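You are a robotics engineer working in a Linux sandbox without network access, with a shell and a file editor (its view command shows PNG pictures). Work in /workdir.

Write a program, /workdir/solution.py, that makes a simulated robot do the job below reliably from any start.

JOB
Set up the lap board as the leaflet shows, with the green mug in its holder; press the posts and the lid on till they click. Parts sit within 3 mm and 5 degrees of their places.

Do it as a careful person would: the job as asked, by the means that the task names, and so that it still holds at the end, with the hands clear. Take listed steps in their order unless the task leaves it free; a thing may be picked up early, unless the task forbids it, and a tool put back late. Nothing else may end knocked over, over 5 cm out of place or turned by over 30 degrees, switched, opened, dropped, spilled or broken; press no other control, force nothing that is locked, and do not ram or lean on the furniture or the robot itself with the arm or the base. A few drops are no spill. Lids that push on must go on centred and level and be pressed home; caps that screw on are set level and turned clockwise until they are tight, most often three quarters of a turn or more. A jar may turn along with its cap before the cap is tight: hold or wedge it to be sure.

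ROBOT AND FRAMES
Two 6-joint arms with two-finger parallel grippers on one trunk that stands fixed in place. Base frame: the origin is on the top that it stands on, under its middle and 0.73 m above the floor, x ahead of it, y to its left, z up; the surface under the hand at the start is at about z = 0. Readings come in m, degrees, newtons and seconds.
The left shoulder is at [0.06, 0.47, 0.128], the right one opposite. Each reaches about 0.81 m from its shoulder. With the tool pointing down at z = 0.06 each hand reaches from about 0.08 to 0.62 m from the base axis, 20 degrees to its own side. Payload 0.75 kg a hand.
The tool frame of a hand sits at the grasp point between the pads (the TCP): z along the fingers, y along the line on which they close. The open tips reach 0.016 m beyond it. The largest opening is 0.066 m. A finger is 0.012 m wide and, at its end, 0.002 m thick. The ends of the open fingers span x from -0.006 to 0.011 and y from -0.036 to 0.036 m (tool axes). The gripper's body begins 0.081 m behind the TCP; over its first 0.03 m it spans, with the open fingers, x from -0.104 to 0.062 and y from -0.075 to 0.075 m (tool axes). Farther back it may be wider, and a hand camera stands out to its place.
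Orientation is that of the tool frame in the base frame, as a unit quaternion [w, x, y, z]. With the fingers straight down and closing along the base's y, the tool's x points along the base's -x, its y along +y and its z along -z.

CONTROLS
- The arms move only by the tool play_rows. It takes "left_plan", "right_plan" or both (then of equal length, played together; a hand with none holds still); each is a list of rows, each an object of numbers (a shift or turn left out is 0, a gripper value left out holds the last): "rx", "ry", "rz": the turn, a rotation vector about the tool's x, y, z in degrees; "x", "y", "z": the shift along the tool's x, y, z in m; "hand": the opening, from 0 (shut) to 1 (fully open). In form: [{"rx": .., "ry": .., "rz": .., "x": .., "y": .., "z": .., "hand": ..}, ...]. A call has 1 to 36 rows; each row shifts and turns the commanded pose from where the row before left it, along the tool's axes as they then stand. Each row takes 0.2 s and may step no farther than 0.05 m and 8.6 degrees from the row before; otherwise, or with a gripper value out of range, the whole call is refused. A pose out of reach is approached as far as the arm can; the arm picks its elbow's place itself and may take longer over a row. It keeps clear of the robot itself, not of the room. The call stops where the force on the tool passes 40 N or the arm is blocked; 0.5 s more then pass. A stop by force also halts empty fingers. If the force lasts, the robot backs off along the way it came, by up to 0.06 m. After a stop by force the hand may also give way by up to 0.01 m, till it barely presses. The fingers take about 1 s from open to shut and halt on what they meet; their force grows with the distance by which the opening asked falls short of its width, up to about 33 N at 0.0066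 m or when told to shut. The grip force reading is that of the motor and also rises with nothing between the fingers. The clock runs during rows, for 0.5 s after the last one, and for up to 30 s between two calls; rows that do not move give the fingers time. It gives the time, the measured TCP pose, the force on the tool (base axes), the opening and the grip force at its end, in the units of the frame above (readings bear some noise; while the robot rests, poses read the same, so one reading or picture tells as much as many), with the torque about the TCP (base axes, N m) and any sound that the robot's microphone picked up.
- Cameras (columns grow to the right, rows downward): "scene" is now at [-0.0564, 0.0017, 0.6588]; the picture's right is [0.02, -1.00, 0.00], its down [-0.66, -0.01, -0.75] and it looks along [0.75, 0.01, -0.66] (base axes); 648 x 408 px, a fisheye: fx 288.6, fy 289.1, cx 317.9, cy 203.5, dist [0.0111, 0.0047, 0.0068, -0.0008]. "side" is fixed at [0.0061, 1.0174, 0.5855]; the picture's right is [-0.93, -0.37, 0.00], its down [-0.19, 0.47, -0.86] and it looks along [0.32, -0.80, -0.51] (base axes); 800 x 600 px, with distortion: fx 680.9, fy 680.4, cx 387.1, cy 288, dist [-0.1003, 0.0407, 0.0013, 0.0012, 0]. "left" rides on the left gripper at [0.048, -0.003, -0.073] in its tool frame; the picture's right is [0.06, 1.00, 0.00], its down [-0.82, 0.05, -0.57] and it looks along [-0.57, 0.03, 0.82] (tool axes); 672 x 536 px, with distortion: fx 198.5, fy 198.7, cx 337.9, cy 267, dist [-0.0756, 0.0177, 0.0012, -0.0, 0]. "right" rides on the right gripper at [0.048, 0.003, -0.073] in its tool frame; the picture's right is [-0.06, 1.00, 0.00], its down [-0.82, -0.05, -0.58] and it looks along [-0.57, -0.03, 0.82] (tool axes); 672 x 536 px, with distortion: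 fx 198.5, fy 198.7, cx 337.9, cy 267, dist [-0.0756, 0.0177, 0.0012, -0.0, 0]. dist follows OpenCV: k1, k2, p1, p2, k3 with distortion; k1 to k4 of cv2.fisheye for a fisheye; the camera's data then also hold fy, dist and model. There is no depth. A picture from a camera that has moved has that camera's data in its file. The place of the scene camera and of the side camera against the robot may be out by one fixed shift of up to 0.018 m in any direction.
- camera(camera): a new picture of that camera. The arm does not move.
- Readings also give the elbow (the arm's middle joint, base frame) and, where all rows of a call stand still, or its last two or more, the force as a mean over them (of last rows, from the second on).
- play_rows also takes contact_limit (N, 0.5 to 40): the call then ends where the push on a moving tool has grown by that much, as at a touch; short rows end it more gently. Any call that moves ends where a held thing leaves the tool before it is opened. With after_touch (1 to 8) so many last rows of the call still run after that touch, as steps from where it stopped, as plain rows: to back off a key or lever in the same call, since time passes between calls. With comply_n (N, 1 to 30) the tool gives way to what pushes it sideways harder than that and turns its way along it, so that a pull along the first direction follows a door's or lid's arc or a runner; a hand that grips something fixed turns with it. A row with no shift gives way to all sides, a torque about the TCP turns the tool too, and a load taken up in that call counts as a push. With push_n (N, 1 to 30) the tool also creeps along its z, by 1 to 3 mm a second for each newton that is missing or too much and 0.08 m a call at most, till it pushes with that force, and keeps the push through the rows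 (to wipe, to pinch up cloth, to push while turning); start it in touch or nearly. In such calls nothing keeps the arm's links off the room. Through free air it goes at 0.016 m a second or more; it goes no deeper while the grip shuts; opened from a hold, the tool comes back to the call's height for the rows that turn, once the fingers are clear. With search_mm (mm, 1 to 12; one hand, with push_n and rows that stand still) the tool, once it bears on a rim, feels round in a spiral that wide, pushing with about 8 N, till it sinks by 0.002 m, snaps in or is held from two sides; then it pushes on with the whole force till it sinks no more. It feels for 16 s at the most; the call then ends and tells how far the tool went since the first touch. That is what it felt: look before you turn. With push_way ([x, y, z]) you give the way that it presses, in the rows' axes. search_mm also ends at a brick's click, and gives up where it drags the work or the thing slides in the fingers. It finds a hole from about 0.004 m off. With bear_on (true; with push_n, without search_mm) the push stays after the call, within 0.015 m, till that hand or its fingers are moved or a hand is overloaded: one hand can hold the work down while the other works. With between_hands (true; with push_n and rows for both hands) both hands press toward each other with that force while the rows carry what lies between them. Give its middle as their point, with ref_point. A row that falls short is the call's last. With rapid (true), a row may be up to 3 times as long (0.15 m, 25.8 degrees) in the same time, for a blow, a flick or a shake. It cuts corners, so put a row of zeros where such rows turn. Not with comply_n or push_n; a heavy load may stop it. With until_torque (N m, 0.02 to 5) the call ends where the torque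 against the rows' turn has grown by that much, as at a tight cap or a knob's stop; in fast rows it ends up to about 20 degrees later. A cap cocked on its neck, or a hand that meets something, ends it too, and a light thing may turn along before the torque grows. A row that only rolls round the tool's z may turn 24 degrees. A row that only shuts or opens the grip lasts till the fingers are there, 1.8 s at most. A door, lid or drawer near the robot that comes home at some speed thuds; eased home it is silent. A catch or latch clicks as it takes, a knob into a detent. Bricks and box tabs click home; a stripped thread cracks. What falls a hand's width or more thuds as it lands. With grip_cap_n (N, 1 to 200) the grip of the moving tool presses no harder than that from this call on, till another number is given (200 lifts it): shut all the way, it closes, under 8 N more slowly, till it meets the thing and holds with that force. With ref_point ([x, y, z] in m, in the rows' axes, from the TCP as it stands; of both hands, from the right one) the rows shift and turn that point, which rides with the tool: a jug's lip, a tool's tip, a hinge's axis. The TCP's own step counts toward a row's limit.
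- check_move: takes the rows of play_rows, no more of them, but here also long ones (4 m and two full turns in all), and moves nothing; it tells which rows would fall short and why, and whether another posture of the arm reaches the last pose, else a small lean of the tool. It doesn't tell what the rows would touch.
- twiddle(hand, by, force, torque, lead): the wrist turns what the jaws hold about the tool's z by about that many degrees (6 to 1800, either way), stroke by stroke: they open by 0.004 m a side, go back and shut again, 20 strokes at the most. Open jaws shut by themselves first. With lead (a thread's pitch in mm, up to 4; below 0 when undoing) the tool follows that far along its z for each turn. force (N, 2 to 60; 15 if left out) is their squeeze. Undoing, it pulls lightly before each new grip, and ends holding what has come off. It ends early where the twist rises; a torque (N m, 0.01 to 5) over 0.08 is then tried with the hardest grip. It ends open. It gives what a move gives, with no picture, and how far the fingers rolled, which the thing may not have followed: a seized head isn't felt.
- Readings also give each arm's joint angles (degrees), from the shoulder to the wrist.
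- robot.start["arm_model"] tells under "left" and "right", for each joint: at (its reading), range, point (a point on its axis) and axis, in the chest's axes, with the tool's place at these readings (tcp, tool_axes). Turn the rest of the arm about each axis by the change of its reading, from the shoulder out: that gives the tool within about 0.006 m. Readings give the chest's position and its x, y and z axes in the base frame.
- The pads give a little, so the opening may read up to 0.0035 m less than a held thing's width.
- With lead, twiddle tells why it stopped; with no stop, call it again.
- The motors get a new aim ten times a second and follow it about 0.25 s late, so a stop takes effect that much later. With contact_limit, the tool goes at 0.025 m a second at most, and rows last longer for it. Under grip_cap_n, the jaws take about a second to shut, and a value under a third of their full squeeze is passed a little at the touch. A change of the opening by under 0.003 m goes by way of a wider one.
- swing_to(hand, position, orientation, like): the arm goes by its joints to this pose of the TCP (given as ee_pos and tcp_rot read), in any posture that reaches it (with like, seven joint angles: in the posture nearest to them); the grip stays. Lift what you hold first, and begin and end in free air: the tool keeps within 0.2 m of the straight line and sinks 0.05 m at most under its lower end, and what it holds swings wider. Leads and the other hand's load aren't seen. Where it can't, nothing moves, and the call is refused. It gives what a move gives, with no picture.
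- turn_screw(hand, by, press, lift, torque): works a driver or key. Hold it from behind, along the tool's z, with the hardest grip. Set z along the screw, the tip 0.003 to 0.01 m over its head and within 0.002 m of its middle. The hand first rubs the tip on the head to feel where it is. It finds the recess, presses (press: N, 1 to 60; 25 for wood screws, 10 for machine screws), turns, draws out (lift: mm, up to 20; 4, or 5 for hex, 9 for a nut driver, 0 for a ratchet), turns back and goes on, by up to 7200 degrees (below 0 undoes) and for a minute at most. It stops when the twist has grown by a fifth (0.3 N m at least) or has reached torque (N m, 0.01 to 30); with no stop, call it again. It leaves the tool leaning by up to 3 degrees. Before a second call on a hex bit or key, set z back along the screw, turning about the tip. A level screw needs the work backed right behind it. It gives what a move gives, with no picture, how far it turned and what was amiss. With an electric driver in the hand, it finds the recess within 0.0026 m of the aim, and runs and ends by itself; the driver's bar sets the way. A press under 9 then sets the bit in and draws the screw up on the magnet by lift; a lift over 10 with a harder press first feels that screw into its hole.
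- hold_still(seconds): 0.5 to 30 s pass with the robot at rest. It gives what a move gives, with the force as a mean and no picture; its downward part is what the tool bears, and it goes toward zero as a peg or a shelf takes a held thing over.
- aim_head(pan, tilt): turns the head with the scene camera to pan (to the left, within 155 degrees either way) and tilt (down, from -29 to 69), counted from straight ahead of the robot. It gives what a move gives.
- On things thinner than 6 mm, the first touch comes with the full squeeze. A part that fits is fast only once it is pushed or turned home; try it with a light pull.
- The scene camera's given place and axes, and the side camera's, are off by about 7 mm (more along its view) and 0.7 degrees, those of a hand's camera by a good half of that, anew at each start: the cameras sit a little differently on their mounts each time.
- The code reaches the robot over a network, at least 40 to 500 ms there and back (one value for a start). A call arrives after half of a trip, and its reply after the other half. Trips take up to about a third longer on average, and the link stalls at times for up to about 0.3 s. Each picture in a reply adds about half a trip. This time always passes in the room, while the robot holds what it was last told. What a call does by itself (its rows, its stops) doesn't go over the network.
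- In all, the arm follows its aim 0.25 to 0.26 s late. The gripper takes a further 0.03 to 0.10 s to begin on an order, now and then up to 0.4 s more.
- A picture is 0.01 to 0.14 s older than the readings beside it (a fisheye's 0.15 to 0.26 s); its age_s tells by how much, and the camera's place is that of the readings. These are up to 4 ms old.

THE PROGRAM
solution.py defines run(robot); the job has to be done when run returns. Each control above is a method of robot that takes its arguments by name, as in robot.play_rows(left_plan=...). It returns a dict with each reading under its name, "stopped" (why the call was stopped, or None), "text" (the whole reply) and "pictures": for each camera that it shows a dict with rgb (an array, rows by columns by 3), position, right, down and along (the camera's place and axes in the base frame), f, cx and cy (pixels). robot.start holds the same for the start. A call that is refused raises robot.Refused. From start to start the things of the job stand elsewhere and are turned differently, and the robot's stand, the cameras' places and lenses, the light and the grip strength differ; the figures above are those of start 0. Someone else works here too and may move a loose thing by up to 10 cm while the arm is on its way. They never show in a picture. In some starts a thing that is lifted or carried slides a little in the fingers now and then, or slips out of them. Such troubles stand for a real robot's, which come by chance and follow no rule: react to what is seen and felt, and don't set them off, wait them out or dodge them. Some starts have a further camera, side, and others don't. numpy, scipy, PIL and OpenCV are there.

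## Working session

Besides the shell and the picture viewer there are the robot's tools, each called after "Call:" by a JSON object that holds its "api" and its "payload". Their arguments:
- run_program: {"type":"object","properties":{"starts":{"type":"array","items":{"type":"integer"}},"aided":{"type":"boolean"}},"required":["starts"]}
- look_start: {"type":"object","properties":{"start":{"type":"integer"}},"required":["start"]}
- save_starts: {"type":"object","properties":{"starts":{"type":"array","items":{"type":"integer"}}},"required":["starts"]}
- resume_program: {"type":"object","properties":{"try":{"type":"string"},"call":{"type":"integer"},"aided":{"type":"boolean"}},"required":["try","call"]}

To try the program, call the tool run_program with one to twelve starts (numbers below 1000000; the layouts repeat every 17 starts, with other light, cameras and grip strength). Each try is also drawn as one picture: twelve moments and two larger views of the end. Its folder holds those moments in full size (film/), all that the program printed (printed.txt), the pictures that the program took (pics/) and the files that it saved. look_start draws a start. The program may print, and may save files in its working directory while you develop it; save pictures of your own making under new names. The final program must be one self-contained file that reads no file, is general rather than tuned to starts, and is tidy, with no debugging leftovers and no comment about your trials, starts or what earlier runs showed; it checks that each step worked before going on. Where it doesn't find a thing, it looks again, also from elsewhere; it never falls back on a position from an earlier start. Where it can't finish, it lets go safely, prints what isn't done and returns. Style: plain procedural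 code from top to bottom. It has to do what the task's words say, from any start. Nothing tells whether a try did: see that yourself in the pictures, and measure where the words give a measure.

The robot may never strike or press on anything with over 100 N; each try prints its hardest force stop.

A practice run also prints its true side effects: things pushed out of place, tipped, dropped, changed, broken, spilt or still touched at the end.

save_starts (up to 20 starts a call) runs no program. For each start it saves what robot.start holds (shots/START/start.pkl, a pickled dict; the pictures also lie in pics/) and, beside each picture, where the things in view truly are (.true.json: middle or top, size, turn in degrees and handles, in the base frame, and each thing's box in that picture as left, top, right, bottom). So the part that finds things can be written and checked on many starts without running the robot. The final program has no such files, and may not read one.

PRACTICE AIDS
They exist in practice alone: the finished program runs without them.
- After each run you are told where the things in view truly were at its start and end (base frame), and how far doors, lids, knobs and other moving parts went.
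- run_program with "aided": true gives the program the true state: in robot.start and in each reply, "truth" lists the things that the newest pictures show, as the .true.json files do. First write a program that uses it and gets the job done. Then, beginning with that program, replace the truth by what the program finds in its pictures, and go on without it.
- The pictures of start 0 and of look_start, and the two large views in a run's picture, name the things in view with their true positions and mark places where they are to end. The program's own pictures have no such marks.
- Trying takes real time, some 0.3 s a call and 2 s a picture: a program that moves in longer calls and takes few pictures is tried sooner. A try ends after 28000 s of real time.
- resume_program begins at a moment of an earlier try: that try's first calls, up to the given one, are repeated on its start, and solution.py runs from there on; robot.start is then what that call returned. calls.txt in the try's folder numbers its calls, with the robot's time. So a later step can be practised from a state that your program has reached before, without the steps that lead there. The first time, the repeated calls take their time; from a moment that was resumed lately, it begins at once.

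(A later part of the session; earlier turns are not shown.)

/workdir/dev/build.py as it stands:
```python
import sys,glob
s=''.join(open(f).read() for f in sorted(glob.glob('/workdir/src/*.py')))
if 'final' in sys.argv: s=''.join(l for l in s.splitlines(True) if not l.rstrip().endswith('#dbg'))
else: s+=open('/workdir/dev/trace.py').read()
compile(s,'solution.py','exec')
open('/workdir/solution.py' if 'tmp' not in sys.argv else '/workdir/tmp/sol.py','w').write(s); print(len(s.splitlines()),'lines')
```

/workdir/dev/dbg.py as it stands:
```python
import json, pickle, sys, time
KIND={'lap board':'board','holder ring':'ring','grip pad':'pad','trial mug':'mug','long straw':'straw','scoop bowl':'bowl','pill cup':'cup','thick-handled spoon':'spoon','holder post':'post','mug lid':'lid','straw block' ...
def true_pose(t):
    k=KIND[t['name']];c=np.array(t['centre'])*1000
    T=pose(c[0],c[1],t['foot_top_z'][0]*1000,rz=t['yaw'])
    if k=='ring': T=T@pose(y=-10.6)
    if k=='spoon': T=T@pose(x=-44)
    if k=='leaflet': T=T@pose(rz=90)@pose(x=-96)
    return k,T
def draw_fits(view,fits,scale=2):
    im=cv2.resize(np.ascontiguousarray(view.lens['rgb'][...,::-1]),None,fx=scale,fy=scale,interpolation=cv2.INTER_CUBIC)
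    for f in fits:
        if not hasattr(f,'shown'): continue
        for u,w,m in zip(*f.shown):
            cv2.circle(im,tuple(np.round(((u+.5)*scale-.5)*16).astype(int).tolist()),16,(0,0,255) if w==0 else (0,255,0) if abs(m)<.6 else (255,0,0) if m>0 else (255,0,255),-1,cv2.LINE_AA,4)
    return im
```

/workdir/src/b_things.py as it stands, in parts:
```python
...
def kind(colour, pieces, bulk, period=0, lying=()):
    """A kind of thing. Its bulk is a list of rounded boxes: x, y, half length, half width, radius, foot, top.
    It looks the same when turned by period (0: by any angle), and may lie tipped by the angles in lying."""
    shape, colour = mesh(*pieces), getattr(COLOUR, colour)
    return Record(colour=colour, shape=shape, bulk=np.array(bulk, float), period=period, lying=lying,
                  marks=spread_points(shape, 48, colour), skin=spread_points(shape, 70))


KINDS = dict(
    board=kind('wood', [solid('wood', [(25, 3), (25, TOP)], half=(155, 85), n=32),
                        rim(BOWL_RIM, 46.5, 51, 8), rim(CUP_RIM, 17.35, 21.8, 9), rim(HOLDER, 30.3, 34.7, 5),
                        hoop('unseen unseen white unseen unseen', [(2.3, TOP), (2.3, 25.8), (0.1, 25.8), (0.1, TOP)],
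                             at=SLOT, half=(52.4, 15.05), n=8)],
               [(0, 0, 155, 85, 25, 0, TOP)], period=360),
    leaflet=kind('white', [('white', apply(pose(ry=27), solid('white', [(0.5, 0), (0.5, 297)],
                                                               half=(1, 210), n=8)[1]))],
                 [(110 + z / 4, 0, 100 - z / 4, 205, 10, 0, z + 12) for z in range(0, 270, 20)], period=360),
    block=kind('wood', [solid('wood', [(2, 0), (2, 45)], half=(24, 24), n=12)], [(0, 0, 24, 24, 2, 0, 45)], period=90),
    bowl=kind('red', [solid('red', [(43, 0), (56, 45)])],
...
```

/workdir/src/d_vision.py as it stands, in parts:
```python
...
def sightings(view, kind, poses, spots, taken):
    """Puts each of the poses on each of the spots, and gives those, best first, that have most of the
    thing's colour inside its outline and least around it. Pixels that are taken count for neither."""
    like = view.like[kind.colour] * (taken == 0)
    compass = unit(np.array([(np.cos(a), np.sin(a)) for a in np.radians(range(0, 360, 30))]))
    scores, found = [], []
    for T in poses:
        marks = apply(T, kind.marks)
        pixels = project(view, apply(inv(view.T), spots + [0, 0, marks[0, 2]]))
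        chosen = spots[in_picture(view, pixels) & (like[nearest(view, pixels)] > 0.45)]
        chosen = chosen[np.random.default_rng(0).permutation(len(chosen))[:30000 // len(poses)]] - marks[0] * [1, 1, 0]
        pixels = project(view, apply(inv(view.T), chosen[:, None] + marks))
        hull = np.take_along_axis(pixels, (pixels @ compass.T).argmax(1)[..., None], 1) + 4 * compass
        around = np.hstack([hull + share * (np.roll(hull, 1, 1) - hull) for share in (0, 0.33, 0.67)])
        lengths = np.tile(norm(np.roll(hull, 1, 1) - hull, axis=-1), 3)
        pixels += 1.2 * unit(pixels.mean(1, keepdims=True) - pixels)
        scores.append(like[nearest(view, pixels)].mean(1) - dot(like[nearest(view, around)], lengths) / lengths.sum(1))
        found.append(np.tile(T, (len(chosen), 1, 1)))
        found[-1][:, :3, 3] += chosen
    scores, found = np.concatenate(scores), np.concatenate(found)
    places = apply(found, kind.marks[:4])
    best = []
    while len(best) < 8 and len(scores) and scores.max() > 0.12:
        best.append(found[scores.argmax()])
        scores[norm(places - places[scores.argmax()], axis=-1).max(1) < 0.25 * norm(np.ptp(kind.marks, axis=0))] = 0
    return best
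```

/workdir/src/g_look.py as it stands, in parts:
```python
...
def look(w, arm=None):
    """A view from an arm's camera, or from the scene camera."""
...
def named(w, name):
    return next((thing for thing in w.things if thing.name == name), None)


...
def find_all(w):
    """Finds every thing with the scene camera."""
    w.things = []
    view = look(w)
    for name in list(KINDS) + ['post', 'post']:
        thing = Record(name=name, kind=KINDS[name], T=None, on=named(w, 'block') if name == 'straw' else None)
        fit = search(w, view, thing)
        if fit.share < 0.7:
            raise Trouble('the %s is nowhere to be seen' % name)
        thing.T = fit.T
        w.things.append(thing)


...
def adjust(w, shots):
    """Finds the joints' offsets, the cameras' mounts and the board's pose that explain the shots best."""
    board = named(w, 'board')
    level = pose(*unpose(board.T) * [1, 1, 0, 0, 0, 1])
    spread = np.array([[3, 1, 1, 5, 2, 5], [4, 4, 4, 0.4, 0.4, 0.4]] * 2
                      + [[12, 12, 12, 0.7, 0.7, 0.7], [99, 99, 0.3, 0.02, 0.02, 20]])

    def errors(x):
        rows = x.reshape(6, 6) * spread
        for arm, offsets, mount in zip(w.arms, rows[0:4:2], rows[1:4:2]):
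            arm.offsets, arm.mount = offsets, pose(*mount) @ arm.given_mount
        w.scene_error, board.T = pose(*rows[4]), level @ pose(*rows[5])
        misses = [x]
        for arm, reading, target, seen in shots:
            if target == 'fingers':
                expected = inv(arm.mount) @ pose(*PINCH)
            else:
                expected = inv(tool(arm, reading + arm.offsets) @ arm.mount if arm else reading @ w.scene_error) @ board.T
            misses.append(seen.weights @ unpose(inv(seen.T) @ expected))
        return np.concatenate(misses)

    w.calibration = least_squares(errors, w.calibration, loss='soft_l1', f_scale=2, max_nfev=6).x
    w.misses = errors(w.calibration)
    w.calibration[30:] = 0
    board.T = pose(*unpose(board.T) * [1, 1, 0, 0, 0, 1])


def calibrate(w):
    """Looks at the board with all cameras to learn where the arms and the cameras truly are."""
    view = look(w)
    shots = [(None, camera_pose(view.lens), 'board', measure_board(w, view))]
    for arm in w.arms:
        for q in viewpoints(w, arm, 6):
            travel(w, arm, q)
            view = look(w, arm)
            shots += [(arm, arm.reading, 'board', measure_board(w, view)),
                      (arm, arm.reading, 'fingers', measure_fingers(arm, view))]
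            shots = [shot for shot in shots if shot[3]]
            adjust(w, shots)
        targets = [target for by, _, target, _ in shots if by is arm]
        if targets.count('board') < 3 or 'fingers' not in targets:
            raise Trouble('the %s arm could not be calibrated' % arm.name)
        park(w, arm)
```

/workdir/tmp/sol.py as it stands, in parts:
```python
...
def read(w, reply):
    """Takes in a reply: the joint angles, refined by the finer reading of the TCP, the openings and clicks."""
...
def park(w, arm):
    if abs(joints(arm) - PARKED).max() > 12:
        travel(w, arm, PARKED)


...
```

View /workdir/tmp/mock0/v051.jpg

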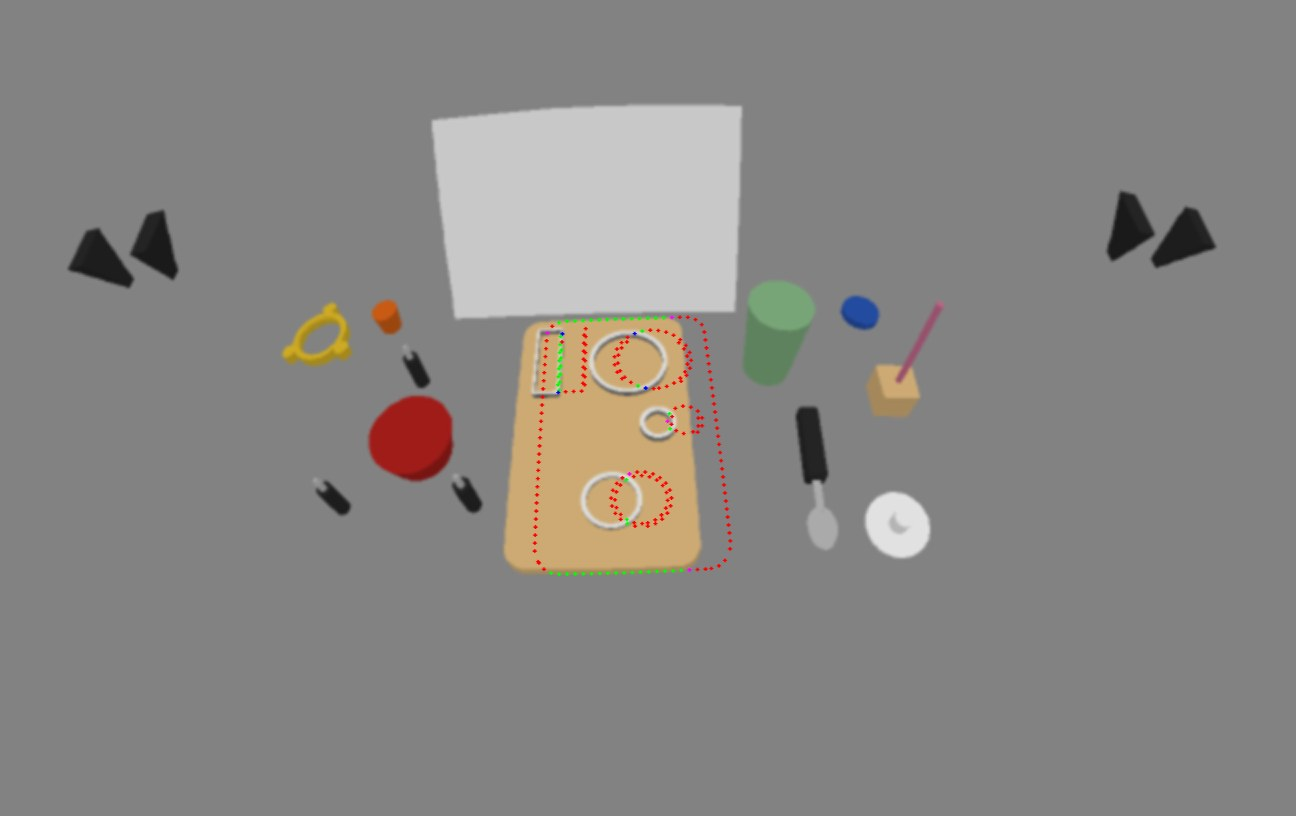

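```bash
cd /workdir && python - <<'E'
p='/workdir/src/d_vision.py';s=open(p).read()
s=s.replace('''        hull = np.take_along_axis(pixels, (pixels @ compass.T).argmax(1)[..., None], 1) + 4 * compass
''','''        hull = np.take_along_axis(pixels, (pixels @ compass.T).argmax(1)[..., None], 1)
        hull += 3.5 * compass + 0.08 * (hull - hull.mean(1, keepdims=True))
''')
open(p,'w').write(s)
p='/workdir/src/b_things.py';s=open(p).read()
a=s.index("    board=kind(");b=s.index("    leaflet=kind(");c=s.index("    block=kind(")
s=s[:a]+s[b:c]+s[a:b]+s[c:]
open(p,'w').write(s)
p='/workdir/src/g_look.py';s=open(p).read()
s=s.replace("loss='soft_l1', f_scale=2, max_nfev=6","method='lm', xtol=1e-4, ftol=1e-4")
s=s.replace('''    w.things = []
    view = look(w)
    for name in list(KINDS) + ['post', 'post']:
''','''    view = look(w)
    for name in [name for name in KINDS if not named(w, name)] + ['post', 'post']:
''')
s=s.replace('''        park(w, arm)


''','''        park(w, arm)
    w.things = [named(w, 'board')]


''')
open(p,'w').write(s)
E
export OMP_NUM_THREADS=1 OPENBLAS_NUM_THREADS=1; time python dev/mock.py 0; grep -n -A70 'PICK left post' tmp/mock0/log.txt | head -75 | cut -c1-200; grep -E 'TROUBLE|COLL' tmp/mock0/log.txt
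```

```text
1149 lines
spoon a pose is out of reach
0 sim 530 s calls 478 pics 98 NOT PLACED: ['spoon', 'post', 'post', 'lid'] collisions 0
193:[90 109] PICK left post
194-[91 110]    fingers (66,) -> 66.0 0
195-[92 113]     move l 9 at [387.3 311.7 107.3] miss [ 0.7 -0.4 -0.7] [-0.13  0.14 -0.05  0.23 -0.16  0.07] F [0 0 0] open 66.0
196-[94 113] LOOK left v094
197-[94 113]   fit post share 0.99 n 92 moved [ 2.4  0.7  0.4  0.  -0.   0.1] ERR [-0.  -0.2  0.4] yaw 0.0 tilt 0.0/0 z 0
198-[95 114]    fingers (44,) -> 44.0 0
199-[96 115]     move l 2 at [389.  313.6  89.6] miss [0.1 0.8 0.6] [ 0.06 -0.12  0.04  0.1   0.04 -0.16] F [0 0 0] open 44.0
200-[96 115]    settle 0 miss [0.1 0.8 0.6] [ 0.1 -0.1  0.2] bias [ 0.08  0.05 -0.07 -0.12 -0.14  0.06]
201-[98 116] LOOK left v098
202-[98 116]   fit post share 0.98 n 109 moved [ 0.  -0.1  0.3 -0.  -0.  -1. ] ERR [-0.  -0.3  0.3] yaw 0.0 tilt 0.0/0 z 0
203-[98 116]    settle 0 miss [0.1 0.9 0.6] [ 0.1 -0.1  1.2] bias [ 0.08  0.05 -0.07 -0.12 -0.14  0.06]
204-[99 118]     move l 6 at [388.7 313.8  38.1] miss [-0.3  1.1  0.1] [ 0.08 -0.13  0.18  0.1  -0.06 -0.11] F [0 0 0] open 44.0
205-[100 118]     move l 1 at [389.1 312.2  38.1] miss [ 0.1 -0.5  0. ] [-0.    0.02 -0.03 -0.13 -0.04  0.02] F [0 0 0] open 44.0
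206-[100 118]    settle 1 miss [ 0.1 -0.5  0.1] [-0.3 -0.1  0.1] bias [ 0.12 -0.01  0.   -0.14 -0.19  0.01]
207-[101 119]    fingers (0, 200) -> 19.0 0
208-[102 122]     move l 8 at [388.2 312.5 108.7] miss [-0.8  0.3  0.7] [ 0.   -0.13  0.04 -0.03  0.19  0.07] F [0 0 0] open 19.0
209-[104 122] LOOK left v104
210-[104 122]   fit post share 1.00 n 132 moved [ 0.3  0.  -0.6  0.  -0.1  0. ] ERR [-0.3 -0.3  0.6] yaw 0.0 tilt 0.0/0 z 0
211-[104 122] PLACE left board
212-[105 129]     move l 31 at [199.5 -17.1  86.9] miss [ 0.  -0.  -0.6] [ 0.04  0.02  0.08 -0.1  -0.11 -0.09] F [0 0 0] open 19.0
213-[107 130] LOOK left v107
214-[107 130]   fit post share 1.00 n 133 moved [ 0.1 -0.  -0.1 -0.  -0.   0. ] ERR [-0.3  0.3  0.5] yaw 0.0 tilt 0.1/0 z 0
215-[107 130]   fit board share 1.00 n 225 moved [-0.1  0.  -0.2  0.   0.   0. ] ERR [-0.2 -0.1 -0.2] yaw -0.0 tilt 0.0/0 z 0
216-[108 130]     move l 1 at [199.6 -17.2  72.4] miss [ 0.2 -0.3 -1. ] [ 0.05  0.2  -0.15 -0.09  0.05  0.02] F [0 0 0] open 19.0
217-[108 130]    settle 1 miss [ 0.1 -0.  -0.9] [0.1 0.1 0. ] bias [ 0.17  0.03 -0.02 -0.25 -0.12  0.01]
218-[110 131] LOOK left v110
219-[110 131]   fit post share 1.00 n 133 moved [ 0. -0. -0.  0. -0.  0.] ERR [-0.3  0.3  0.5] yaw 0.0 tilt 0.1/0 z 0
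220-[110 131]   fit board share 1.00 n 212 moved [ 0.   0.  -0.2  0.   0.  -0.1] ERR [-0.1 -0.2 -0.2] yaw -0.1 tilt 0.0/0 z 0
221-[111 132]     move l 1 at [201.9 -17.8  71.7] miss [ 2.4 -0.6  1.4] [ 0.08  0.   -0.28  0.41  0.01 -0.05] F [0 0 0] open 19.0
222-[112 133]     move l 1 at [199.8 -16.8  70.1] miss [ 0.3  0.3 -0.2] [ 0.08  0.01  0.03 -0.09  0.01  0.06] F [0 0 0] open 19.0
223-[112 133]    settle 2 miss [ 0.3  0.3 -0.2] [0.  0.1 0. ] bias [ 0.25  0.04 -0.14 -0.09 -0.11  0.02]
224-[112 133] SEAT left
225-[113 134]     move l 4 at [198.4 -17.9  55.9] miss [-1.1 -0.7  0.6] [-0.11 -0.05 -0.03 -0.08 -0.05  0.04] F [0 0 0] open 19.0
226-[114 136]     press [ 0.  0. -5.] 3 miss [-1.  -0.7  0.6] [-0.1 -0.  -0.2] F [0 0 0] open 19.0 clicks 0
227-[115 137]     press [  0   0 -10] 2 miss [-0.9 -1.1  0.6] [-0.1 -0.  -0.2] F [0 0 0] open 19.0 clicks 0
228-[116 138]     press [  0   0 -15] 2 miss [-1.8 -0.4  0.6] [ 0.   0.2 -0.1] F [0 0 0] open 19.0 clicks 0
229-[117 139]     press [  0   0 -20] 2 miss [-2.1  0.5  0.6] [ 0.2  0.2 -0.1] F [0 0 0] open 19.0 clicks 0
230-[118 140] TEXT play_rows None sound: a click
231-[118 140]     press [  0   0 -25] 2 miss [-2.8  2.6  0.7] [ 0.6  0.4 -0.1] F [0 0 0] open 19.0 clicks 1
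232-[119 141]     press [ 0.  0. -3.] 4 miss [-0.6  1.8  0. ] [0.3 0.1 0.1] F [0 0 0] open 19.0 clicks 1
233-[120 142]     press [0 0 0] 1 miss [-0.6 -0.1 -0. ] [ 0.  -0.  -0.1] F [0 0 0] open 19.0 clicks 1
234-[122 143] LOOK left v122
235-[122 143]   fit post share 1.00 n 131 moved [-0. -0.  0. -0. -0.  0.] ERR [-0.3  0.3  0.5] yaw 0.0 tilt 1.0/0 z 0
236-[123 144]    fingers (32,) -> 32.0 0
237-[124 146]     move l 6 at [195.6 -12.7 110.4] miss [-0.2  0.7 -0.6] [ 0.    0.06  0.03 -0.01  0.17  0.07] F [0 0 0] open 32.0
238-[126 146] LOOK left v126
239-[126 146]   fit board share 1.00 n 238 moved [-0.  -0.1 -0.2 -0.1  0.   0.1] ERR [-0.3 -0.2 -0.3] yaw -0.0 tilt 0.1/0 z 0
240-[126 146]   fit post share 0.98 n 103 moved [-3.7 -4.4  0.9  0.  -0.  -0.4] ERR [-0.3  0.2  0.9] yaw 0.0 tilt 0.0/0 z 0
241-[126 146] PARK left
242-[127 152]     move l 28 at [261.9 468.3 358.9] miss [-0.4 -1.7 -2.1] [-0.37  0.22  0.22 -0.11  0.29 -0.06] F [0 0 0] open 32.0
243-[127 152] SURVEY
244-[129 153] LOOK scene v129
245-[129 153]   fit board share 0.98 n 196 moved [-0.5 -0.1  1.  -0.1  0.   0.1] ERR [-0.8 -0.2  1. ] yaw 0.0 tilt 0.1/0 z 0
246-[129 153]   fit leaflet share 1.00 n 197 moved [ 0.1 -0.   0.8 -0.3  0.1  0. ] ERR [-2.4  0.3  0.7] yaw 0.1 tilt 0.3/0 z 0
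247-[129 153]   fit block share 1.00 n 54 moved [-0.2  0.2  1.1  0.  -0.   1.9] ERR [ 0.3 -1.5  1.1] yaw -0.5 tilt 0.0/0 z 0
248-[129 153]   fit bowl share 1.00 n 87 moved [-0.2 -0.2  0.8 -0.  -0.   0.4] ERR [-2.1 -0.9  0.8] yaw 0.0 tilt 0.0/0 z 0
249-[129 153]   fit mug share 1.00 n 94 moved [-0.8  0.3  2.  -0.1  0.   0.2] ERR [-1.2  0.2  2. ] yaw 0.0 tilt 0.1/0 z 0
250-[129 153]   fit ring share 1.00 n 110 moved [ 0.4  0.4 -4.2 -0.1  0.1  0.1] ERR [-0.1  0.8 -4.2] yaw 0.1 tilt 0.1/0 z 0
251-[129 153]   fit cup share 1.00 n 31 moved [ 0.2  0.1  0.5 -0.  -0.   0.1] ERR [-3.8 -2.   0.5] yaw 0.0 tilt 0.0/0 z 0
252-[129 153]   fit lid share 1.00 n 86 moved [ 0.  -0.1  1.5 -0.   0.   0.6] ERR [-0.5 -1.6  1.5] yaw 0.0 tilt 0.0/0 z 0
253-[129 153]   fit spoon share 1.00 n 110 moved [-0.2  0.1  0.6  0.  -0.   0. ] ERR [ 0.5 -1.   0.6] yaw 0.0 tilt 0.0/0 z 0
254-[129 153]   fit post share 0.97 n 36 moved [ 0.1  0.1  0.4 -0.   0.  -0. ] ERR [-1.7 -0.8  0.4] yaw 0.0 tilt 0.0/0 z 0
255-[129 153]   fit post share 0.97 n 37 moved [ 0.2  0.1  0.4 -0.   0.   0.6] ERR [-1.2 -0.1  0.4] yaw 0.0 tilt 0.0/0 z 0
256:[129 153] PICK left post
257-[130 154]    fingers (66,) -> 66.0 0
258-[131 159]     move l 24 at [202.8 208.8 108.4] miss [ 2.2 -1.   0.4] [ 0.21  0.03 -0.11  0.1  -0.36  0.15] F [0 0 0] open 66.0
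259-[133 160] LOOK left v133
260-[133 160]   fit post share 0.98 n 91 moved [ 1.2  0.1  0.4 -0.   0.   0.2] ERR [-0.1 -0.1  0.4] yaw 0.0 tilt 0.0/0 z 0
261-[134 161]    fingers (44,) -> 44.0 0
262-[135 162]     move l 2 at [202.6 210.1  88.8] miss [ 0.7  0.2 -0.2] [ 0.12  0.11 -0.08  0.02  0.07 -0.14] F [0 0 0] open 44.0
263-[135 162]    settle 0 miss [ 0.7  0.2 -0.2] [0.1 0.  0.3] bias [ 0.23  0.24 -0.11 -0.09 -0.03  0.03]
264-[137 162] LOOK left v137
265-[137 162]   fit post share 0.97 n 108 moved [ 0.1 -0.1  0.3  0.   0.   1.6] ERR [ 0.  -0.1  0.3] yaw 0.0 tilt 0.0/0 z 0
266-[138 163]     move l 1 at [201.9 209.8  88.8] miss [-0.2 -0.  -0. ] [-0.01 -0.    0.   -0.04  0.01 -0.18] F [0 0 0] open 44.0
267-[138 163]    settle 1 miss [-0.1 -0.  -0.2] [0.  0.2 0.2] bias [ 0.23  0.24 -0.11 -0.11 -0.02 -0.06]
[472 515] TROUBLE pick a pose is out of reach
real	1m17.237s
user	1m16.813s
sys	0m0.401s
```

```bash
cd /workdir && python dev/build.py
```

```text
1149 lines
```

Call:
{"api": "run_program", "payload": {"starts": [0,4,9], "aided": true}}

```text
start 0: the program ran to its end; ended at 13 s after 9 calls; force stops 0; side effects: none; picture: runs/007_start0/film.png
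truly, at the start (base frame, m): lap board middle [0.297, 0.054, 0.014], turned -179.0 degrees; holder ring middle [0.47, 0.519, 0.008], turned 31.0 degrees; grip pad middle [0.502, -0.334, 0.006], turned -47.0 degrees; trial mug middle [0.403, -0.169, 0.063], turned 132.0 degrees; long straw middle [0.344, -0.337, 0.1], turned -92.0 degrees; scoop bowl middle [0.277, 0.293, 0.023], turned -2.0 degrees; pill cup middle [0.498, 0.39, 0.019], turned -41.0 degrees; thick-handled spoon middle [0.227, -0.207, 0.013], turned 178.0 degrees; holder post middle [0.193, 0.39, 0.04], turned 113.0 degrees; holder post middle [0.202, 0.21, 0.04], turned 85.0 degrees; holder post middle [0.389, 0.313, 0.04], turned 128.0 degrees; mug lid middle [0.158, -0.304, 0.016], turned -70.0 degrees; leaflet middle [0.604, 0.074, 0.133], turned -90.0 degrees; straw block middle [0.344, -0.337, 0.023], turned -92.0 degrees
truly, at the end (base frame, m): lap board middle [0.297, 0.054, 0.014], turned -179.0 degrees; holder ring middle [0.47, 0.519, 0.008], turned 31.0 degrees; grip pad middle [0.502, -0.334, 0.006], turned -47.0 degrees; trial mug middle [0.403, -0.169, 0.063], turned 132.0 degrees; long straw middle [0.344, -0.337, 0.1], turned -92.0 degrees; scoop bowl middle [0.277, 0.293, 0.023], turned -2.0 degrees; pill cup middle [0.498, 0.39, 0.019], turned -41.0 degrees; thick-handled spoon middle [0.227, -0.207, 0.013], turned 178.0 degrees; holder post middle [0.193, 0.39, 0.04], turned 113.0 degrees; holder post middle [0.202, 0.21, 0.04], turned 85.0 degrees; holder post middle [0.389, 0.313, 0.04], turned 128.0 degrees; mug lid middle [0.158, -0.304, 0.016], turned -70.0 degrees; straw block middle [0.344, -0.337, 0.023], turned -92.0 degrees; cutlery grip middle [0.35, -0.726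, 0.054], turned -99.0 degrees
Traceback (most recent call last):
  File "solution.py", line 1146, in _
    try: g(_Robot(robot))
         ~^^^^^^^^^^^^^^^
  File "solution.py", line 1031, in run
    find_all(w)
    ~~~~~~~~^^^
  File "solution.py", line 1096, in <lambda>
    if g: globals()[name] = lambda *a, **k: f(g, *a, **k)
                                            ~^^^^^^^^^^^^
  File "solution.py", line 1141, in _
    try: return g(*a, **k)
                ~^^^^^^^^^
  File "solution.py", line 820, in find_all
    raise Trouble('the %s is nowhere to be seen' % name)
<run_path>.Trouble: the straw is nowhere to be seen

start 4: the program ran to its end; ended at 72 s after 41 calls; force stops 0; side effects: none; picture: runs/007_start4/film.png
truly, at the start (base frame, m): lap board middle [0.196, -0.028, 0.014], turned 86.0 degrees; holder ring middle [0.445, 0.415, 0.008], turned 88.0 degrees; grip pad middle [0.431, -0.454, 0.006], turned 106.0 degrees; trial mug middle [0.503, -0.326, 0.063], turned 141.0 degrees; long straw middle [0.329, -0.374, 0.1], turned -67.0 degrees; scoop bowl middle [0.338, 0.247, 0.023], turned -69.0 degrees; pill cup middle [0.169, 0.239, 0.019], turned -113.0 degrees; thick-handled spoon middle [0.322, -0.268, 0.013], turned 0.0 degrees; holder post middle [0.279, 0.405, 0.04], turned 74.0 degrees; holder post middle [0.474, 0.272, 0.04], turned -143.0 degrees; holder post middle [0.158, 0.383, 0.04], turned 45.0 degrees; mug lid middle [0.142, -0.301, 0.016], turned -75.0 degrees; straw block middle [0.329, -0.374, 0.023], turned -67.0 degrees; leaflet middle [0.541, -0.025, 0.133], turned -89.0 degrees; cutlery grip middle [0.35, -0.826, 0.054], turned -99.0 degrees
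truly, at the end (base frame, m): lap board middle [0.196, -0.028, 0.014], turned 86.0 degrees; holder ring middle [0.445, 0.415, 0.008], turned 88.0 degrees; grip pad middle [0.431, -0.454, 0.006], turned 106.0 degrees; trial mug middle [0.503, -0.326, 0.063], turned 141.0 degrees; long straw middle [0.329, -0.374, 0.1], turned -67.0 degrees; scoop bowl middle [0.338, 0.247, 0.023], turned -69.0 degrees; pill cup middle [0.169, 0.239, 0.019], turned -113.0 degrees; thick-handled spoon middle [0.322, -0.268, 0.013], turned 0.0 degrees; holder post middle [0.279, 0.405, 0.04], turned 74.0 degrees; holder post middle [0.474, 0.272, 0.04], turned -143.0 degrees; holder post middle [0.158, 0.383, 0.04], turned 45.0 degrees; mug lid middle [0.142, -0.301, 0.016], turned -75.0 degrees; straw block middle [0.329, -0.374, 0.023], turned -67.0 degrees
^^^^^^^^^^^^
  File "solution.py", line 685, in follow
    play(w, arm, [q - arm.offsets - sag(arm, q) + lead for q, lead in zip(way, leads)])
    ~~~~^^^^^^^^^^^^^^^^^^^^^^^^^^^^^^^^^^^^^^^^^^^^^^^^^^^^^^^^^^^^^^^^^^^^^^^^^^^^^^^
  File "solution.py", line 674, in play
    reply = w.robot.play_rows(**{arm.name + '_plan': rows})
  File "solution.py", line 1067, in call
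    try: r = getattr(s._r, name)(**k)
             ~~~~~~~~~~~~~~~~~~~^^^^^
           ~~~~~~~~~~~~^^
Refused: row 1 steps farther than a row can; nothing moved

start 9: the program ran to its end; ended at 701 s after 594 calls; force stops 0; side effects: none; picture: runs/007_start9/film.png
truly, at the start (base frame, m): lap board middle [0.36, 0.082, 0.014], turned -88.0 degrees; holder ring middle [0.381, 0.563, 0.008], turned 76.0 degrees; grip pad middle [0.324, -0.266, 0.006], turned -34.0 degrees; trial mug middle [0.197, -0.354, 0.063], turned 119.0 degrees; long straw middle [0.333, -0.382, 0.1], turned -104.0 degrees; scoop bowl middle [0.255, 0.359, 0.023], turned -89.0 degrees; pill cup middle [0.444, 0.353, 0.019], turned -99.0 degrees; thick-handled spoon middle [0.482, -0.256, 0.013], turned 143.0 degrees; holder post middle [0.277, 0.476, 0.04], turned 98.0 degrees; holder post middle [0.125, 0.128, 0.04], turned 136.0 degrees; holder post middle [0.161, 0.298, 0.04], turned -144.0 degrees; mug lid middle [0.092, -0.186, 0.016], turned -68.0 degrees; leaflet middle [0.612, 0.067, 0.133], turned -92.0 degrees; straw block middle [0.333, -0.382, 0.023], turned -104.0 degrees
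truly, at the end (base frame, m): lap board middle [0.36, 0.082, 0.014], turned -88.0 degrees; holder ring middle [0.37, -0.006, 0.084], turned 32.0 degrees; grip pad middle [0.374, -0.017, 0.024], turned -22.0 degrees; trial mug middle [0.375, -0.015, 0.092], turned -164.0 degrees; long straw middle [0.376, -0.014, 0.128], turned -74.0 degrees; scoop bowl middle [0.391, 0.184, 0.041], turned -29.0 degrees; pill cup middle [0.428, 0.086, 0.037], turned -44.0 degrees; thick-handled spoon middle [0.491, -0.246, 0.013], turned 130.0 degrees; holder post middle [0.349, -0.066, 0.058], turned -27.0 degrees; holder post middle [0.432, -0.014, 0.058], turned 77.0 degrees; holder post middle [0.345, 0.033, 0.058], turned -71.0 degrees; mug lid middle [0.375, -0.015, 0.163], turned -92.0 degrees; straw block middle [0.331, -0.383, 0.023], turned -103.0 degrees; cutlery grip middle [0.35, -0.726, 0.054], turned -99.0 degrees
spoon the spoon is not in the fingers as it should be
```

```bash
cd /workdir; grep -E 'search|adjust|misses|TEXT|END' runs/007_start9/log.txt | cut -c1-270 | awk '/adjust|misses/{n++; if(n<23) next} {print}'; echo; grep -E 'search' runs/007_start0/log.txt | cut -c1-200; echo; grep -v '^ ' runs/007_start4/log.txt | cut -c1-250 | grep -v misses | head -70
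```

```text
[9 12]   search leaflet () share 0.90 [538.  71.   0.   0.   0.  -3.] n 179  0.8s
[9 12]   search board () share 0.92 [377.  82.   0.   0.   0. -88.] n 192 ERR [17.4 -0.4  1. ] yaw 0.3 tilt 0.0/0 z [0.0, 0.028] 1.6s
[9 12]   search block () share 0.87 [ 349. -387.    0.    0.    0.  -11.] n 48 ERR [16.3 -5.3 -0.5] yaw 3.5 tilt 0.0/0 z [0.0, 0.045] 0.7s
[9 12]   search bowl () share 0.98 [274. 364.   0.   0.   0.   0.] n 81 ERR [19.5  4.6 -0.5] yaw 0.0 tilt 0.0/0 z [0.0, 0.046] 0.1s
[9 12]   search mug () share 0.96 [ 211. -355.    0.    0.    0.   -3.] n 90 ERR [13.9 -0.8 -0.5] yaw 0.0 tilt 0.0/0 z [0.0, 0.125] 0.1s
[9 12]   search ring () share 0.93 [412. 569.   0.   0.   0.  76.] n 107 ERR [20.7  8.7 -0. ] yaw 0.3 tilt 0.0/0 z [0.0, 0.016] 0.3s
[9 12]   search pad () share 1.00 [ 342. -270.    0.    0.    0.    0.] n 42 ERR [17.8 -4.  -0.5] yaw 0.0 tilt 0.0/0 z [0.0, 0.011] 0.1s
[9 12]   search cup () share 1.00 [469. 360.   0.   0.   0.  -1.] n 32 ERR [24.7  6.8 -0.2] yaw 0.0 tilt 0.0/0 z [0.0, 0.038] 0.1s
[9 12]   search straw () share 0.84 [ 365. -401.    5.    0.    0.    0.] n 49 ERR [ 31.8 -19.3   0. ] yaw 0.0 tilt 0.0/0 z [0.005, 0.195] 0.0s
[9 12]   search lid () share 0.97 [ 108. -190.    0.    0.    0.    0.] n 77 ERR [15.7 -3.8 -0.5] yaw 0.0 tilt 0.0/0 z [0.0, 0.031] 0.2s
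[9 12]   search spoon () share 0.99 [ 535. -284.    0.    0.    0.  143.] n 77 ERR [17.  -0.6 -1. ] yaw -0.4 tilt 0.0/0 z [0.0, 0.025] 0.5s
[9 12]   search post () share 1.00 [179. 301.   0.   0.   0.  -0.] n 36 ERR [17.6  3.5 -0.5] yaw 0.0 tilt 0.0/0 z [0.0, 0.079] 0.1s
[9 12]   search post () share 1.00 [142. 127.   0.   0.   0.  -1.] n 35 ERR [17.  -0.9 -0.5] yaw 0.0 tilt 0.0/0 z [0.0, 0.079] 0.1s
[9 12]   search post () share 0.97 [296. 483.   0.   0.   0.   0.] n 37 ERR [18.8  6.9 -0.5] yaw 0.0 tilt 0.0/0 z [0.0, 0.079] 0.1s
[48 87]   adjust [ 0.14  0.13 -0.08 -0.3  -0.19  2.98 -4.57  0.01  0.89 -0.26  0.11 -0.39] [ 0.02  0.19 -0.34 -0.77  1.04  2.87  1.83  3.13 -4.74  0.04 -0.27  0.33] [-2.99 16.8  -3.95 -0.03  0.19  0.01] ERR [ 0.7 -0.1  1. ] yaw -0.0 tilt 0.0/0 z [0.0, 0.028] 0.3s
[48 87]    misses [1.3 1.3 0.6 3.  0.8 2.1 0.6 2.4 0.6 1.9 0.6 2.  0.7 1.7 0.4 1.  0.4 1.5 0.4 1.3 0.4 1.8 0.4 2.2 0.4]
[51 96]   search leaflet () share 0.91 [520.  71.   0.   0.   0.  -3.] n 181  0.5s
[51 96]   search block () share 0.93 [ 329. -384.    0.    0.    0.   74.] n 52 ERR [-4.1 -1.7 -0.5] yaw -1.7 tilt 0.0/0 z [0.0, 0.045] 0.3s
[51 96]   search bowl () share 0.95 [255. 361.   0.   0.   0.   0.] n 80 ERR [ 0.3  1.8 -0.5] yaw 0.0 tilt 0.0/0 z [0.0, 0.046] 0.1s
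[51 96]   search mug () share 0.96 [ 194. -355.    0.    0.    0.   -2.] n 90 ERR [-2.9 -0.7 -0.5] yaw 0.0 tilt 0.0/0 z [0.0, 0.125] 0.1s
[51 96]   search ring () share 0.90 [394. 567.   0.   0.   0.  77.] n 104 ERR [2.6 6.2 0. ] yaw 1.2 tilt 0.0/0 z [0.0, 0.016] 0.2s
[51 96]   search pad () share 1.00 [ 321. -267.    0.    0.    0.    0.] n 43 ERR [-2.6 -1.5 -0.5] yaw 0.0 tilt 0.0/0 z [0.0, 0.011] 0.1s
[51 96]   search cup () share 1.00 [447. 356.   0.   0.   0.   1.] n 32 ERR [ 2.7  3.2 -0.3] yaw 0.0 tilt 0.0/0 z [0.0, 0.038] 0.1s
[51 96]   search straw () share 0.81 [ 346. -400.    5.    0.    0.    0.] n 48 ERR [ 13.3 -17.6   0. ] yaw 0.0 tilt 0.0/0 z [0.005, 0.195] 0.0s
[51 96]   search lid () share 0.98 [  89. -188.    0.    0.    0.   -0.] n 84 ERR [-2.5 -1.5 -0.5] yaw 0.0 tilt 0.0/0 z [0.0, 0.031] 0.2s
[51 96]   search spoon () share 1.00 [ 518. -284.    0.    0.    0.  142.] n 78 ERR [ 0.3 -0.8 -1. ] yaw -0.6 tilt 0.0/0 z [0.0, 0.025] 0.4s
[51 96]   search post () share 1.00 [124. 127.   0.   0.   0.  -1.] n 34 ERR [-1.4 -1.1 -0.5] yaw 0.0 tilt 0.0/0 z [0.0, 0.079] 0.1s
[51 96]   search post () share 1.00 [159. 299.   0.   0.   0.  -0.] n 39 ERR [-1.7  0.6 -0.5] yaw 0.0 tilt 0.0/0 z [0.0, 0.079] 0.1s
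[51 96]   search post () share 0.97 [279. 482.   0.   0.   0.   1.] n 36 ERR [ 2.1  6.4 -0.5] yaw 0.0 tilt 0.0/0 z [0.0, 0.079] 0.1s
[130 186] TEXT play_rows None heard: snap
[193 255] TEXT play_rows None heard: snap
[242 315] TEXT play_rows None heard: snap
[401 489] TEXT play_rows None heard: snap
[412 499]   search mug () share 0.00  0.0s
[419 510]   search straw () share 0.98 [ 330. -384.    5.    0.    0.    3.] n 103 ERR [-2.6 -2.   0. ] yaw 0.0 tilt 0.0/0 z [0.005, 0.195] 0.1s
[530 630]   search bowl () share 0.95 [194. 317.   0.   0.   0.   0.] n 124 ERR [-0.3 -0.6 -0.5] yaw 0.0 tilt 0.0/0 z [0.0, 0.046] 0.1s
[594 701] END real 934 cpu 41

[9 12]   search leaflet () share 0.73 [559.  92.   0.   0.   0.  -0.] n 147  0.5s
[9 12]   search board () share 0.96 [ 318.   65.    0.   -0.   -0. -179.] n 215 ERR [20.7 10.5  1. ] yaw 0.1 tilt 0.0/0 z [0.0, 0.028] 1.5s
[9 12]   search block () share 0.95 [172. -19.  18.   0.   0.   1.] n 20 ERR [-172.1  317.7   17.5] yaw 2.6 tilt 0.0/0 z [0.0, 0.045] 0.6s
[9 12]   search bowl () share 0.99 [304. 310.   0.   0.   0.  -1.] n 83 ERR [26.9 16.9 -0.5] yaw 0.0 tilt 0.0/0 z [0.0, 0.046] 0.1s
[9 12]   search mug () share 0.89 [ 429. -162.    0.    0.    0.    1.] n 82 ERR [25.8  6.7 -0.5] yaw 0.0 tilt 0.0/0 z [0.0, 0.125] 0.1s
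[9 12]   search ring () share 0.99 [518. 540.   0.   0.   0.  32.] n 107 ERR [42.3 30.2 -0. ] yaw 1.2 tilt 0.0/0 z [0.0, 0.016] 0.3s
[9 12]   search pad () share 1.00 [ 535. -334.    0.    0.    0.    0.] n 35 ERR [32.8  0.1 -0.5] yaw 0.0 tilt 0.0/0 z [0.0, 0.011] 0.2s
[9 12]   search cup () share 1.00 [538. 413.   0.   0.   0.  -0.] n 30 ERR [39.7 22.6 -0.3] yaw 0.0 tilt 0.0/0 z [0.0, 0.038] 0.1s
[9 12]   search straw () share 0.00  0.0s

[3 4]     move l 5 at [352.8 217.1 315.8] miss [-0.7 -0.4 -3.3] [-0.11  0.12  0.52 -0.01 -0.06  0.06] F [-2.6  2.5 -3.2] open 66.0
[3 4] PARK left
[4 6]     move l 9 at [262.  470.7 364.6] miss [-0.2  0.7  3.6] [ 0.2  -0.15 -0.59 -0.    0.04 -0.1 ] F [ 0.9 -0.9  2.2] open 66.0
[6 9]     move r 5 at [ 390.4 -469.   317.4] miss [-0.5  0.  -1.6] [-0.    0.27  0.03  0.    0.36  0.04] F [-4.   0.5 -2.4] open 66.1
[6 9] PARK right
[7 10]     move r 4 at [ 261.4 -469.7  365.8] miss [-0.9  0.3  4.8] [ 0.09 -0.17 -0.85 -0.01  0.28  0.  ] F [ 0.7 -0.7  2.1] open 66.1
[7 10] FIND_ALL
[9 11] LOOK scene v009
[9 11]   search leaflet () share 0.93 [441. -41.   0.   0.   0.   2.] n 185  0.4s
[9 11]   search board () share 0.91 [186. -40.   0.   0.   0.  86.] n 255 ERR [-10.  -12.5   1. ] yaw 0.5 tilt 0.0/0 z [0.0, 0.028] 1.6s
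[9 11]   search block () share 0.95 [ 321. -388.    0.    0.    0.   26.] n 53 ERR [ -7.9 -14.5  -0.5] yaw 3.2 tilt 0.0/0 z [0.0, 0.045] 0.5s
[9 11]   search bowl () share 0.98 [332. 238.   0.   0.   0.   1.] n 83 ERR [-5.7 -9.4 -0.5] yaw 0.0 tilt 0.0/0 z [0.0, 0.046] 0.1s
[9 11]   search mug () share 0.99 [ 499. -341.    0.    0.    0.    1.] n 83 ERR [ -3.9 -15.3  -0.5] yaw 0.0 tilt 0.0/0 z [0.0, 0.125] 0.1s
[9 11]   search ring () share 0.92 [450. 406.   0.   0.   0.  88.] n 112 ERR [-5.8 -8.2 -0. ] yaw -0.2 tilt 0.0/0 z [0.0, 0.016] 0.2s
[9 11]   search pad () share 0.80 [ 425. -470.    0.    0.    0.   -0.] n 28 ERR [ -5.7 -15.9  -0.5] yaw 0.0 tilt 0.0/0 z [0.0, 0.011] 0.2s
[9 11]   search cup () share 0.95 [161. 229.   0.   0.   0.   0.] n 37 ERR [-7.5 -9.8 -0.3] yaw 0.0 tilt 0.0/0 z [0.0, 0.038] 0.1s
[9 11]   search straw () share 0.86 [ 327. -393.    5.    0.    0.    0.] n 48 ERR [ -2.5 -19.3   0. ] yaw 0.0 tilt 0.0/0 z [0.005, 0.195] 0.0s
[9 11]   search lid () share 1.00 [ 135. -317.    0.    0.    0.   -0.] n 84 ERR [ -7.5 -16.3  -0.5] yaw 0.0 tilt 0.0/0 z [0.0, 0.031] 0.3s
[9 11]   search spoon () share 0.97 [ 272. -283.    0.    0.    0.    0.] n 96 ERR [ -5.7 -15.1  -1. ] yaw 0.1 tilt 0.0/0 z [0.0, 0.025] 0.8s
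[9 11]   search post () share 1.00 [272. 397.   0.   0.   0.   0.] n 37 ERR [-6.8 -7.8 -0.5] yaw 0.0 tilt 0.0/0 z [0.0, 0.079] 0.2s
[9 11]   search post () share 0.95 [468. 262.   0.   0.   0.  -0.] n 36 ERR [-5.6 -9.8 -0.5] yaw 0.0 tilt 0.0/0 z [0.0, 0.079] 0.2s
[9 11]   search post () share 0.92 [150. 374.   0.   0.   0.  -0.] n 34 ERR [-8.4 -9.2 -0.5] yaw 0.0 tilt 0.0/0 z [0.0, 0.079] 0.1s
[9 11] CALIBRATE
[11 16] LOOK scene v011
[11 16]   fit board share 0.90 n 253 moved [ 0.   0.2  4.4  0.4  0.1 -0. ] ERR [-10.1 -12.4   5.4] yaw 0.4 tilt 0.4/0 z [0.0, 0.028]
[11 16]   fit board share 0.91 n 253 moved [ 0.  0.  0.  0. -0.  0.] ERR [-10.1 -12.4   5.4] yaw 0.4 tilt 0.4/0 z [0.0, 0.028]
[12 22]     move l 21 at [162.2  62.3 177.7] miss [ 1.9 -1.5 -1.6] [ 0.27  0.69 -0.59 -0.19  0.4   0.6 ] F [ 0.4 -0.6  0.5] open 66.0
[14 23] LOOK left v014
[14 23]   fit board share 0.99 n 303 moved [ 12.9 -27.9  -0.8  -7.6  -1.6  -5.4] ERR [16.6 -1.6  0.1] yaw -4.9 tilt 7.8/0 z [0.0, 0.028]
[14 23]   fit board share 0.99 n 303 moved [ 0.  0.  0. -0.  0.  0.] ERR [16.6 -1.6  0.1] yaw -4.9 tilt 7.8/0 z [0.0, 0.028]
[14 23]   fit fingers share 0.97 n 74 moved [ 3.2  3.  -2.3 -0.1 -0.2  0.4] 
[14 23]   adjust [ 0.52 -0.39 -0.51 -5.63  1.35 -4.06 -3.19 -2.86  2.14  0.14  0.14 -0.3 ] [-0. -0.  0.  0.  0.  0.  0.  0. -0.  0.  0.  0.] [-4.58  4.06  2.87  0.12 -0.13  0.01] ERR [-10.6  -6.3   1. ] yaw 0.5 tilt 0.0/0 z [0.0, 0.028] 0.1s
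[15 26]     move l 9 at [227.3  40.5 230.3] miss [-0.4  2.6 -2.3] [ 0.1  -0.25  0.74  0.02 -0.05  0.23] F [-2.5  4.7 -2.5] open 66.0
[17 27] LOOK left v017
[17 27]   fit board share 1.00 n 324 moved [ 1.  -2.  -2.6 -1.  -0.8  0.4] ERR [-8.9 -5.5 -1.6] yaw 0.9 tilt 1.2/0 z [0.0, 0.028]
[17 27]   fit board share 1.00 n 324 moved [-0. -0.  0.  0.  0.  0.] ERR [-8.9 -5.6 -1.6] yaw 0.9 tilt 1.2/0 z [0.0, 0.028]
[17 27]   fit fingers share 0.97 n 94 moved [ 0.1  0.1 -0.2  0.1 -0.   0.1] 
[17 27]   adjust [ 1.6  -0.45 -0.6  -6.6   1.79 -2.41 -3.24 -2.87  2.31  0.16  0.11 -0.32] [ 0.  0. -0. -0.  0.  0.  0. -0. -0.  0.  0.  0.] [-6.52  1.42  4.8   0.18 -0.11  0.16] ERR [-6.8 -4.4  1. ] yaw 0.3 tilt 0.0/0 z [0.0, 0.028] 0.1s
[18 30]     move l 8 at [185.9 110.9 146.7] miss [ 1.6 -1.7  4.4] [ 0.02 -0.18 -0.59  0.53  0.12 -0.29] F [ 0.7 -2.1  0.7] open 66.0
[20 31] LOOK left v020
[20 31]   fit board share 0.98 n 285 moved [-1.4  0.3 -1.2 -0.1  0.  -0.2] ERR [-7.2 -5.7 -0.2] yaw 0.1 tilt 0.1/0 z [0.0, 0.028]
[20 31]   fit board share 0.98 n 285 moved [ 0. -0.  0. -0. -0. -0.] ERR [-7.2 -5.7 -0.2] yaw 0.1 tilt 0.1/0 z [0.0, 0.028]
[20 31]   fit fingers share 1.00 n 96 moved [ 0.   0.  -0.   0.  -0.   0.1] 
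[20 31]   adjust [ 1.58 -0.27 -0.79 -6.6   1.65 -2.43 -3.19 -2.87  2.14  0.14  0.18 -0.34] [-0.  0. -0. -0. -0. -0.  0.  0. -0.  0.  0.  0.] [-5.2   1.05  5.16  0.19 -0.08  0.16] ERR [-6.2 -6.   1. ] yaw 0.3 tilt 0.0/0 z [0.0, 0.028] 0.1s
[21 37]     move l 21 at [230.3  39.3 227.5] miss [-3.  -0.  -3.6] [-0.2   0.28  0.26 -0.28  0.25 -0.34] F [-2.3  3.6 -1.6] open 66.0
[23 38] LOOK left v023
[23 38]   fit board share 0.99 n 300 moved [ 0.5  0.4  0.  -0.3 -0.2 -0.1] ERR [-6.6 -5.6  1. ] yaw 0.2 tilt 0.4/0 z [0.0, 0.028]
[23 38]   fit board share 0.99 n 300 moved [ 0. -0. -0. -0.  0.  0.] ERR [-6.6 -5.6  1. ] yaw 0.2 tilt 0.4/0 z [0.0, 0.028]
[23 38]   fit fingers share 0.93 n 52 moved [ 0.1  0.  -0.3  0.   0.   0. ] 
[23 38]   adjust [ 1.51 -0.25 -0.81 -6.61  1.61 -2.5  -3.17 -2.88  2.15  0.08  0.21 -0.38] [ 0.  0. -0. -0.  0.  0.  0. -0. -0.  0.  0.  0.] [-4.96  1.33  4.91  0.18 -0.08  0.15] ERR [-6.7 -6.2  1. ] yaw 0.3 tilt 0.0/0 z [0.0, 0.028] 0.1s
[24 40]     move l 5 at [205.9  50.5 143.8] miss [ 1.2 -2.2  4. ] [-0.14 -0.06 -0.65  0.51  0.08 -0.42] F [ 2.6 -3.4 -0.1] open 66.0
[26 41] LOOK left v026
[26 41]   fit board share 0.98 n 325 moved [-0.3  0.2  0.   0.1 -0.1 -0.1] ERR [-6.9 -6.6  1. ] yaw 0.2 tilt 0.1/0 z [0.0, 0.028]
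[26 41]   fit board share 0.98 n 325 moved [ 0. -0.  0. -0. -0.  0.] ERR [-6.9 -6.6  1. ] yaw 0.2 tilt 0.1/0 z [0.0, 0.028]
[26 41]   fit fingers share 0.93 n 67 moved [ 0.1  0.1 -0.2  0.   0.1  0.1] 
[26 41]   adjust [ 1.58 -0.24 -0.82 -6.62  1.59 -2.39 -3.16 -2.91  2.18  0.08  0.23 -0.39] [-0. -0.  0.  0. -0. -0.  0. -0. -0.  0.  0.  0.] [-4.91  0.91  5.18  0.19 -0.07  0.17] ERR [-6.1 -6.3  1. ] yaw 0.3 tilt 0.0/0 z [0.0, 0.028] 0.1s
[27 44]     move l 6 at [224.4 123.7 124.8] miss [ 0.5  1.3 -0.7] [-0.01 -0.32  0.37  0.06 -0.55  0.38] F [ 1.5 -2.5 -0.1] open 66.0
[29 45] LOOK left v029
[29 45]   fit board share 0.97 n 234 moved [-0.9 -0.  -0.9  0.1 -0.3 -0.1] ERR [-6.1 -7.3  0.1] yaw 0.1 tilt 0.3/0 z [0.0, 0.028]
[29 45]   fit board share 0.97 n 234 moved [ 0. -0. -0.  0. -0.  0.] ERR [-6.1 -7.3  0.1] yaw 0.1 tilt 0.3/0 z [0.0, 0.028]
[29 45]   fit fingers share 0.95 n 60 moved [ 0.1  0.  -0.2  0.1  0.1  0.1] 
[29 45]   adjust [ 1.6  -0.18 -0.89 -6.62  1.58 -2.35 -3.15 -2.93  2.09  0.07  0.21 -0.41] [-0.  0.  0. -0. -0.  0.  0. -0. -0.  0.  0.  0.] [-4.59  0.6   5.41  0.2  -0.07  0.18] ERR [-5.6 -6.7  1. ] yaw 0.3 tilt 0.0/0 z [0.0, 0.028] 0.2s
[29 45] PARK left
[31 55]     move l 39 at [260.3 469.  360.3] miss [-2.  -1.  -0.8] [ 0.01 -0.22  0.26 -0.31  0.23  0.05] F [ 0.   0.  -1.8] open 66.0
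[32 59]     move r 16 at [ 164.2 -119.5  141.6] miss [-1.1 -1.  -3. ] [ 0.19  0.24  0.21 -0.2   0.08  0.4 ] F [0.6 0.4 1.1] open 66.1
[34 60] LOOK right v034
[34 60]   fit board share 0.95 n 374 moved [ 4.6 -6.6  0.2 -1.6  0.4  3.8] ERR [ 0.9 -2.5  1.1] yaw 4.1 tilt 1.6/0 z [0.0, 0.028]
[34 60]   fit board share 0.95 n 374 moved [-0. -0. -0. -0. -0. -0.] ERR [ 0.9 -2.5  1.1] yaw 4.1 tilt 1.6/0 z [0.0, 0.028]
[34 60]   fit fingers share 1.00 n 77 moved [ 0.1 -2.4 -1.   0.3 -0.3 -0.3] 
[34 60]   adjust [ 2.33 -0.19 -0.88 -6.62  1.58 -2.32 -3.14 -2.93  2.07  0.07  0.2  -0.41] [-0.12 -0.6   0.47 -0.32  0.09  3.38 -0.14  2.33  0.81 -0.13  0.03  0.29] [-4.4  -3.61  8.52  0.26 -0.32 -0.37] ERR [ 0.7 -5.   1. ] yaw 1.0 tilt 0.0/0 z [0.0,
```

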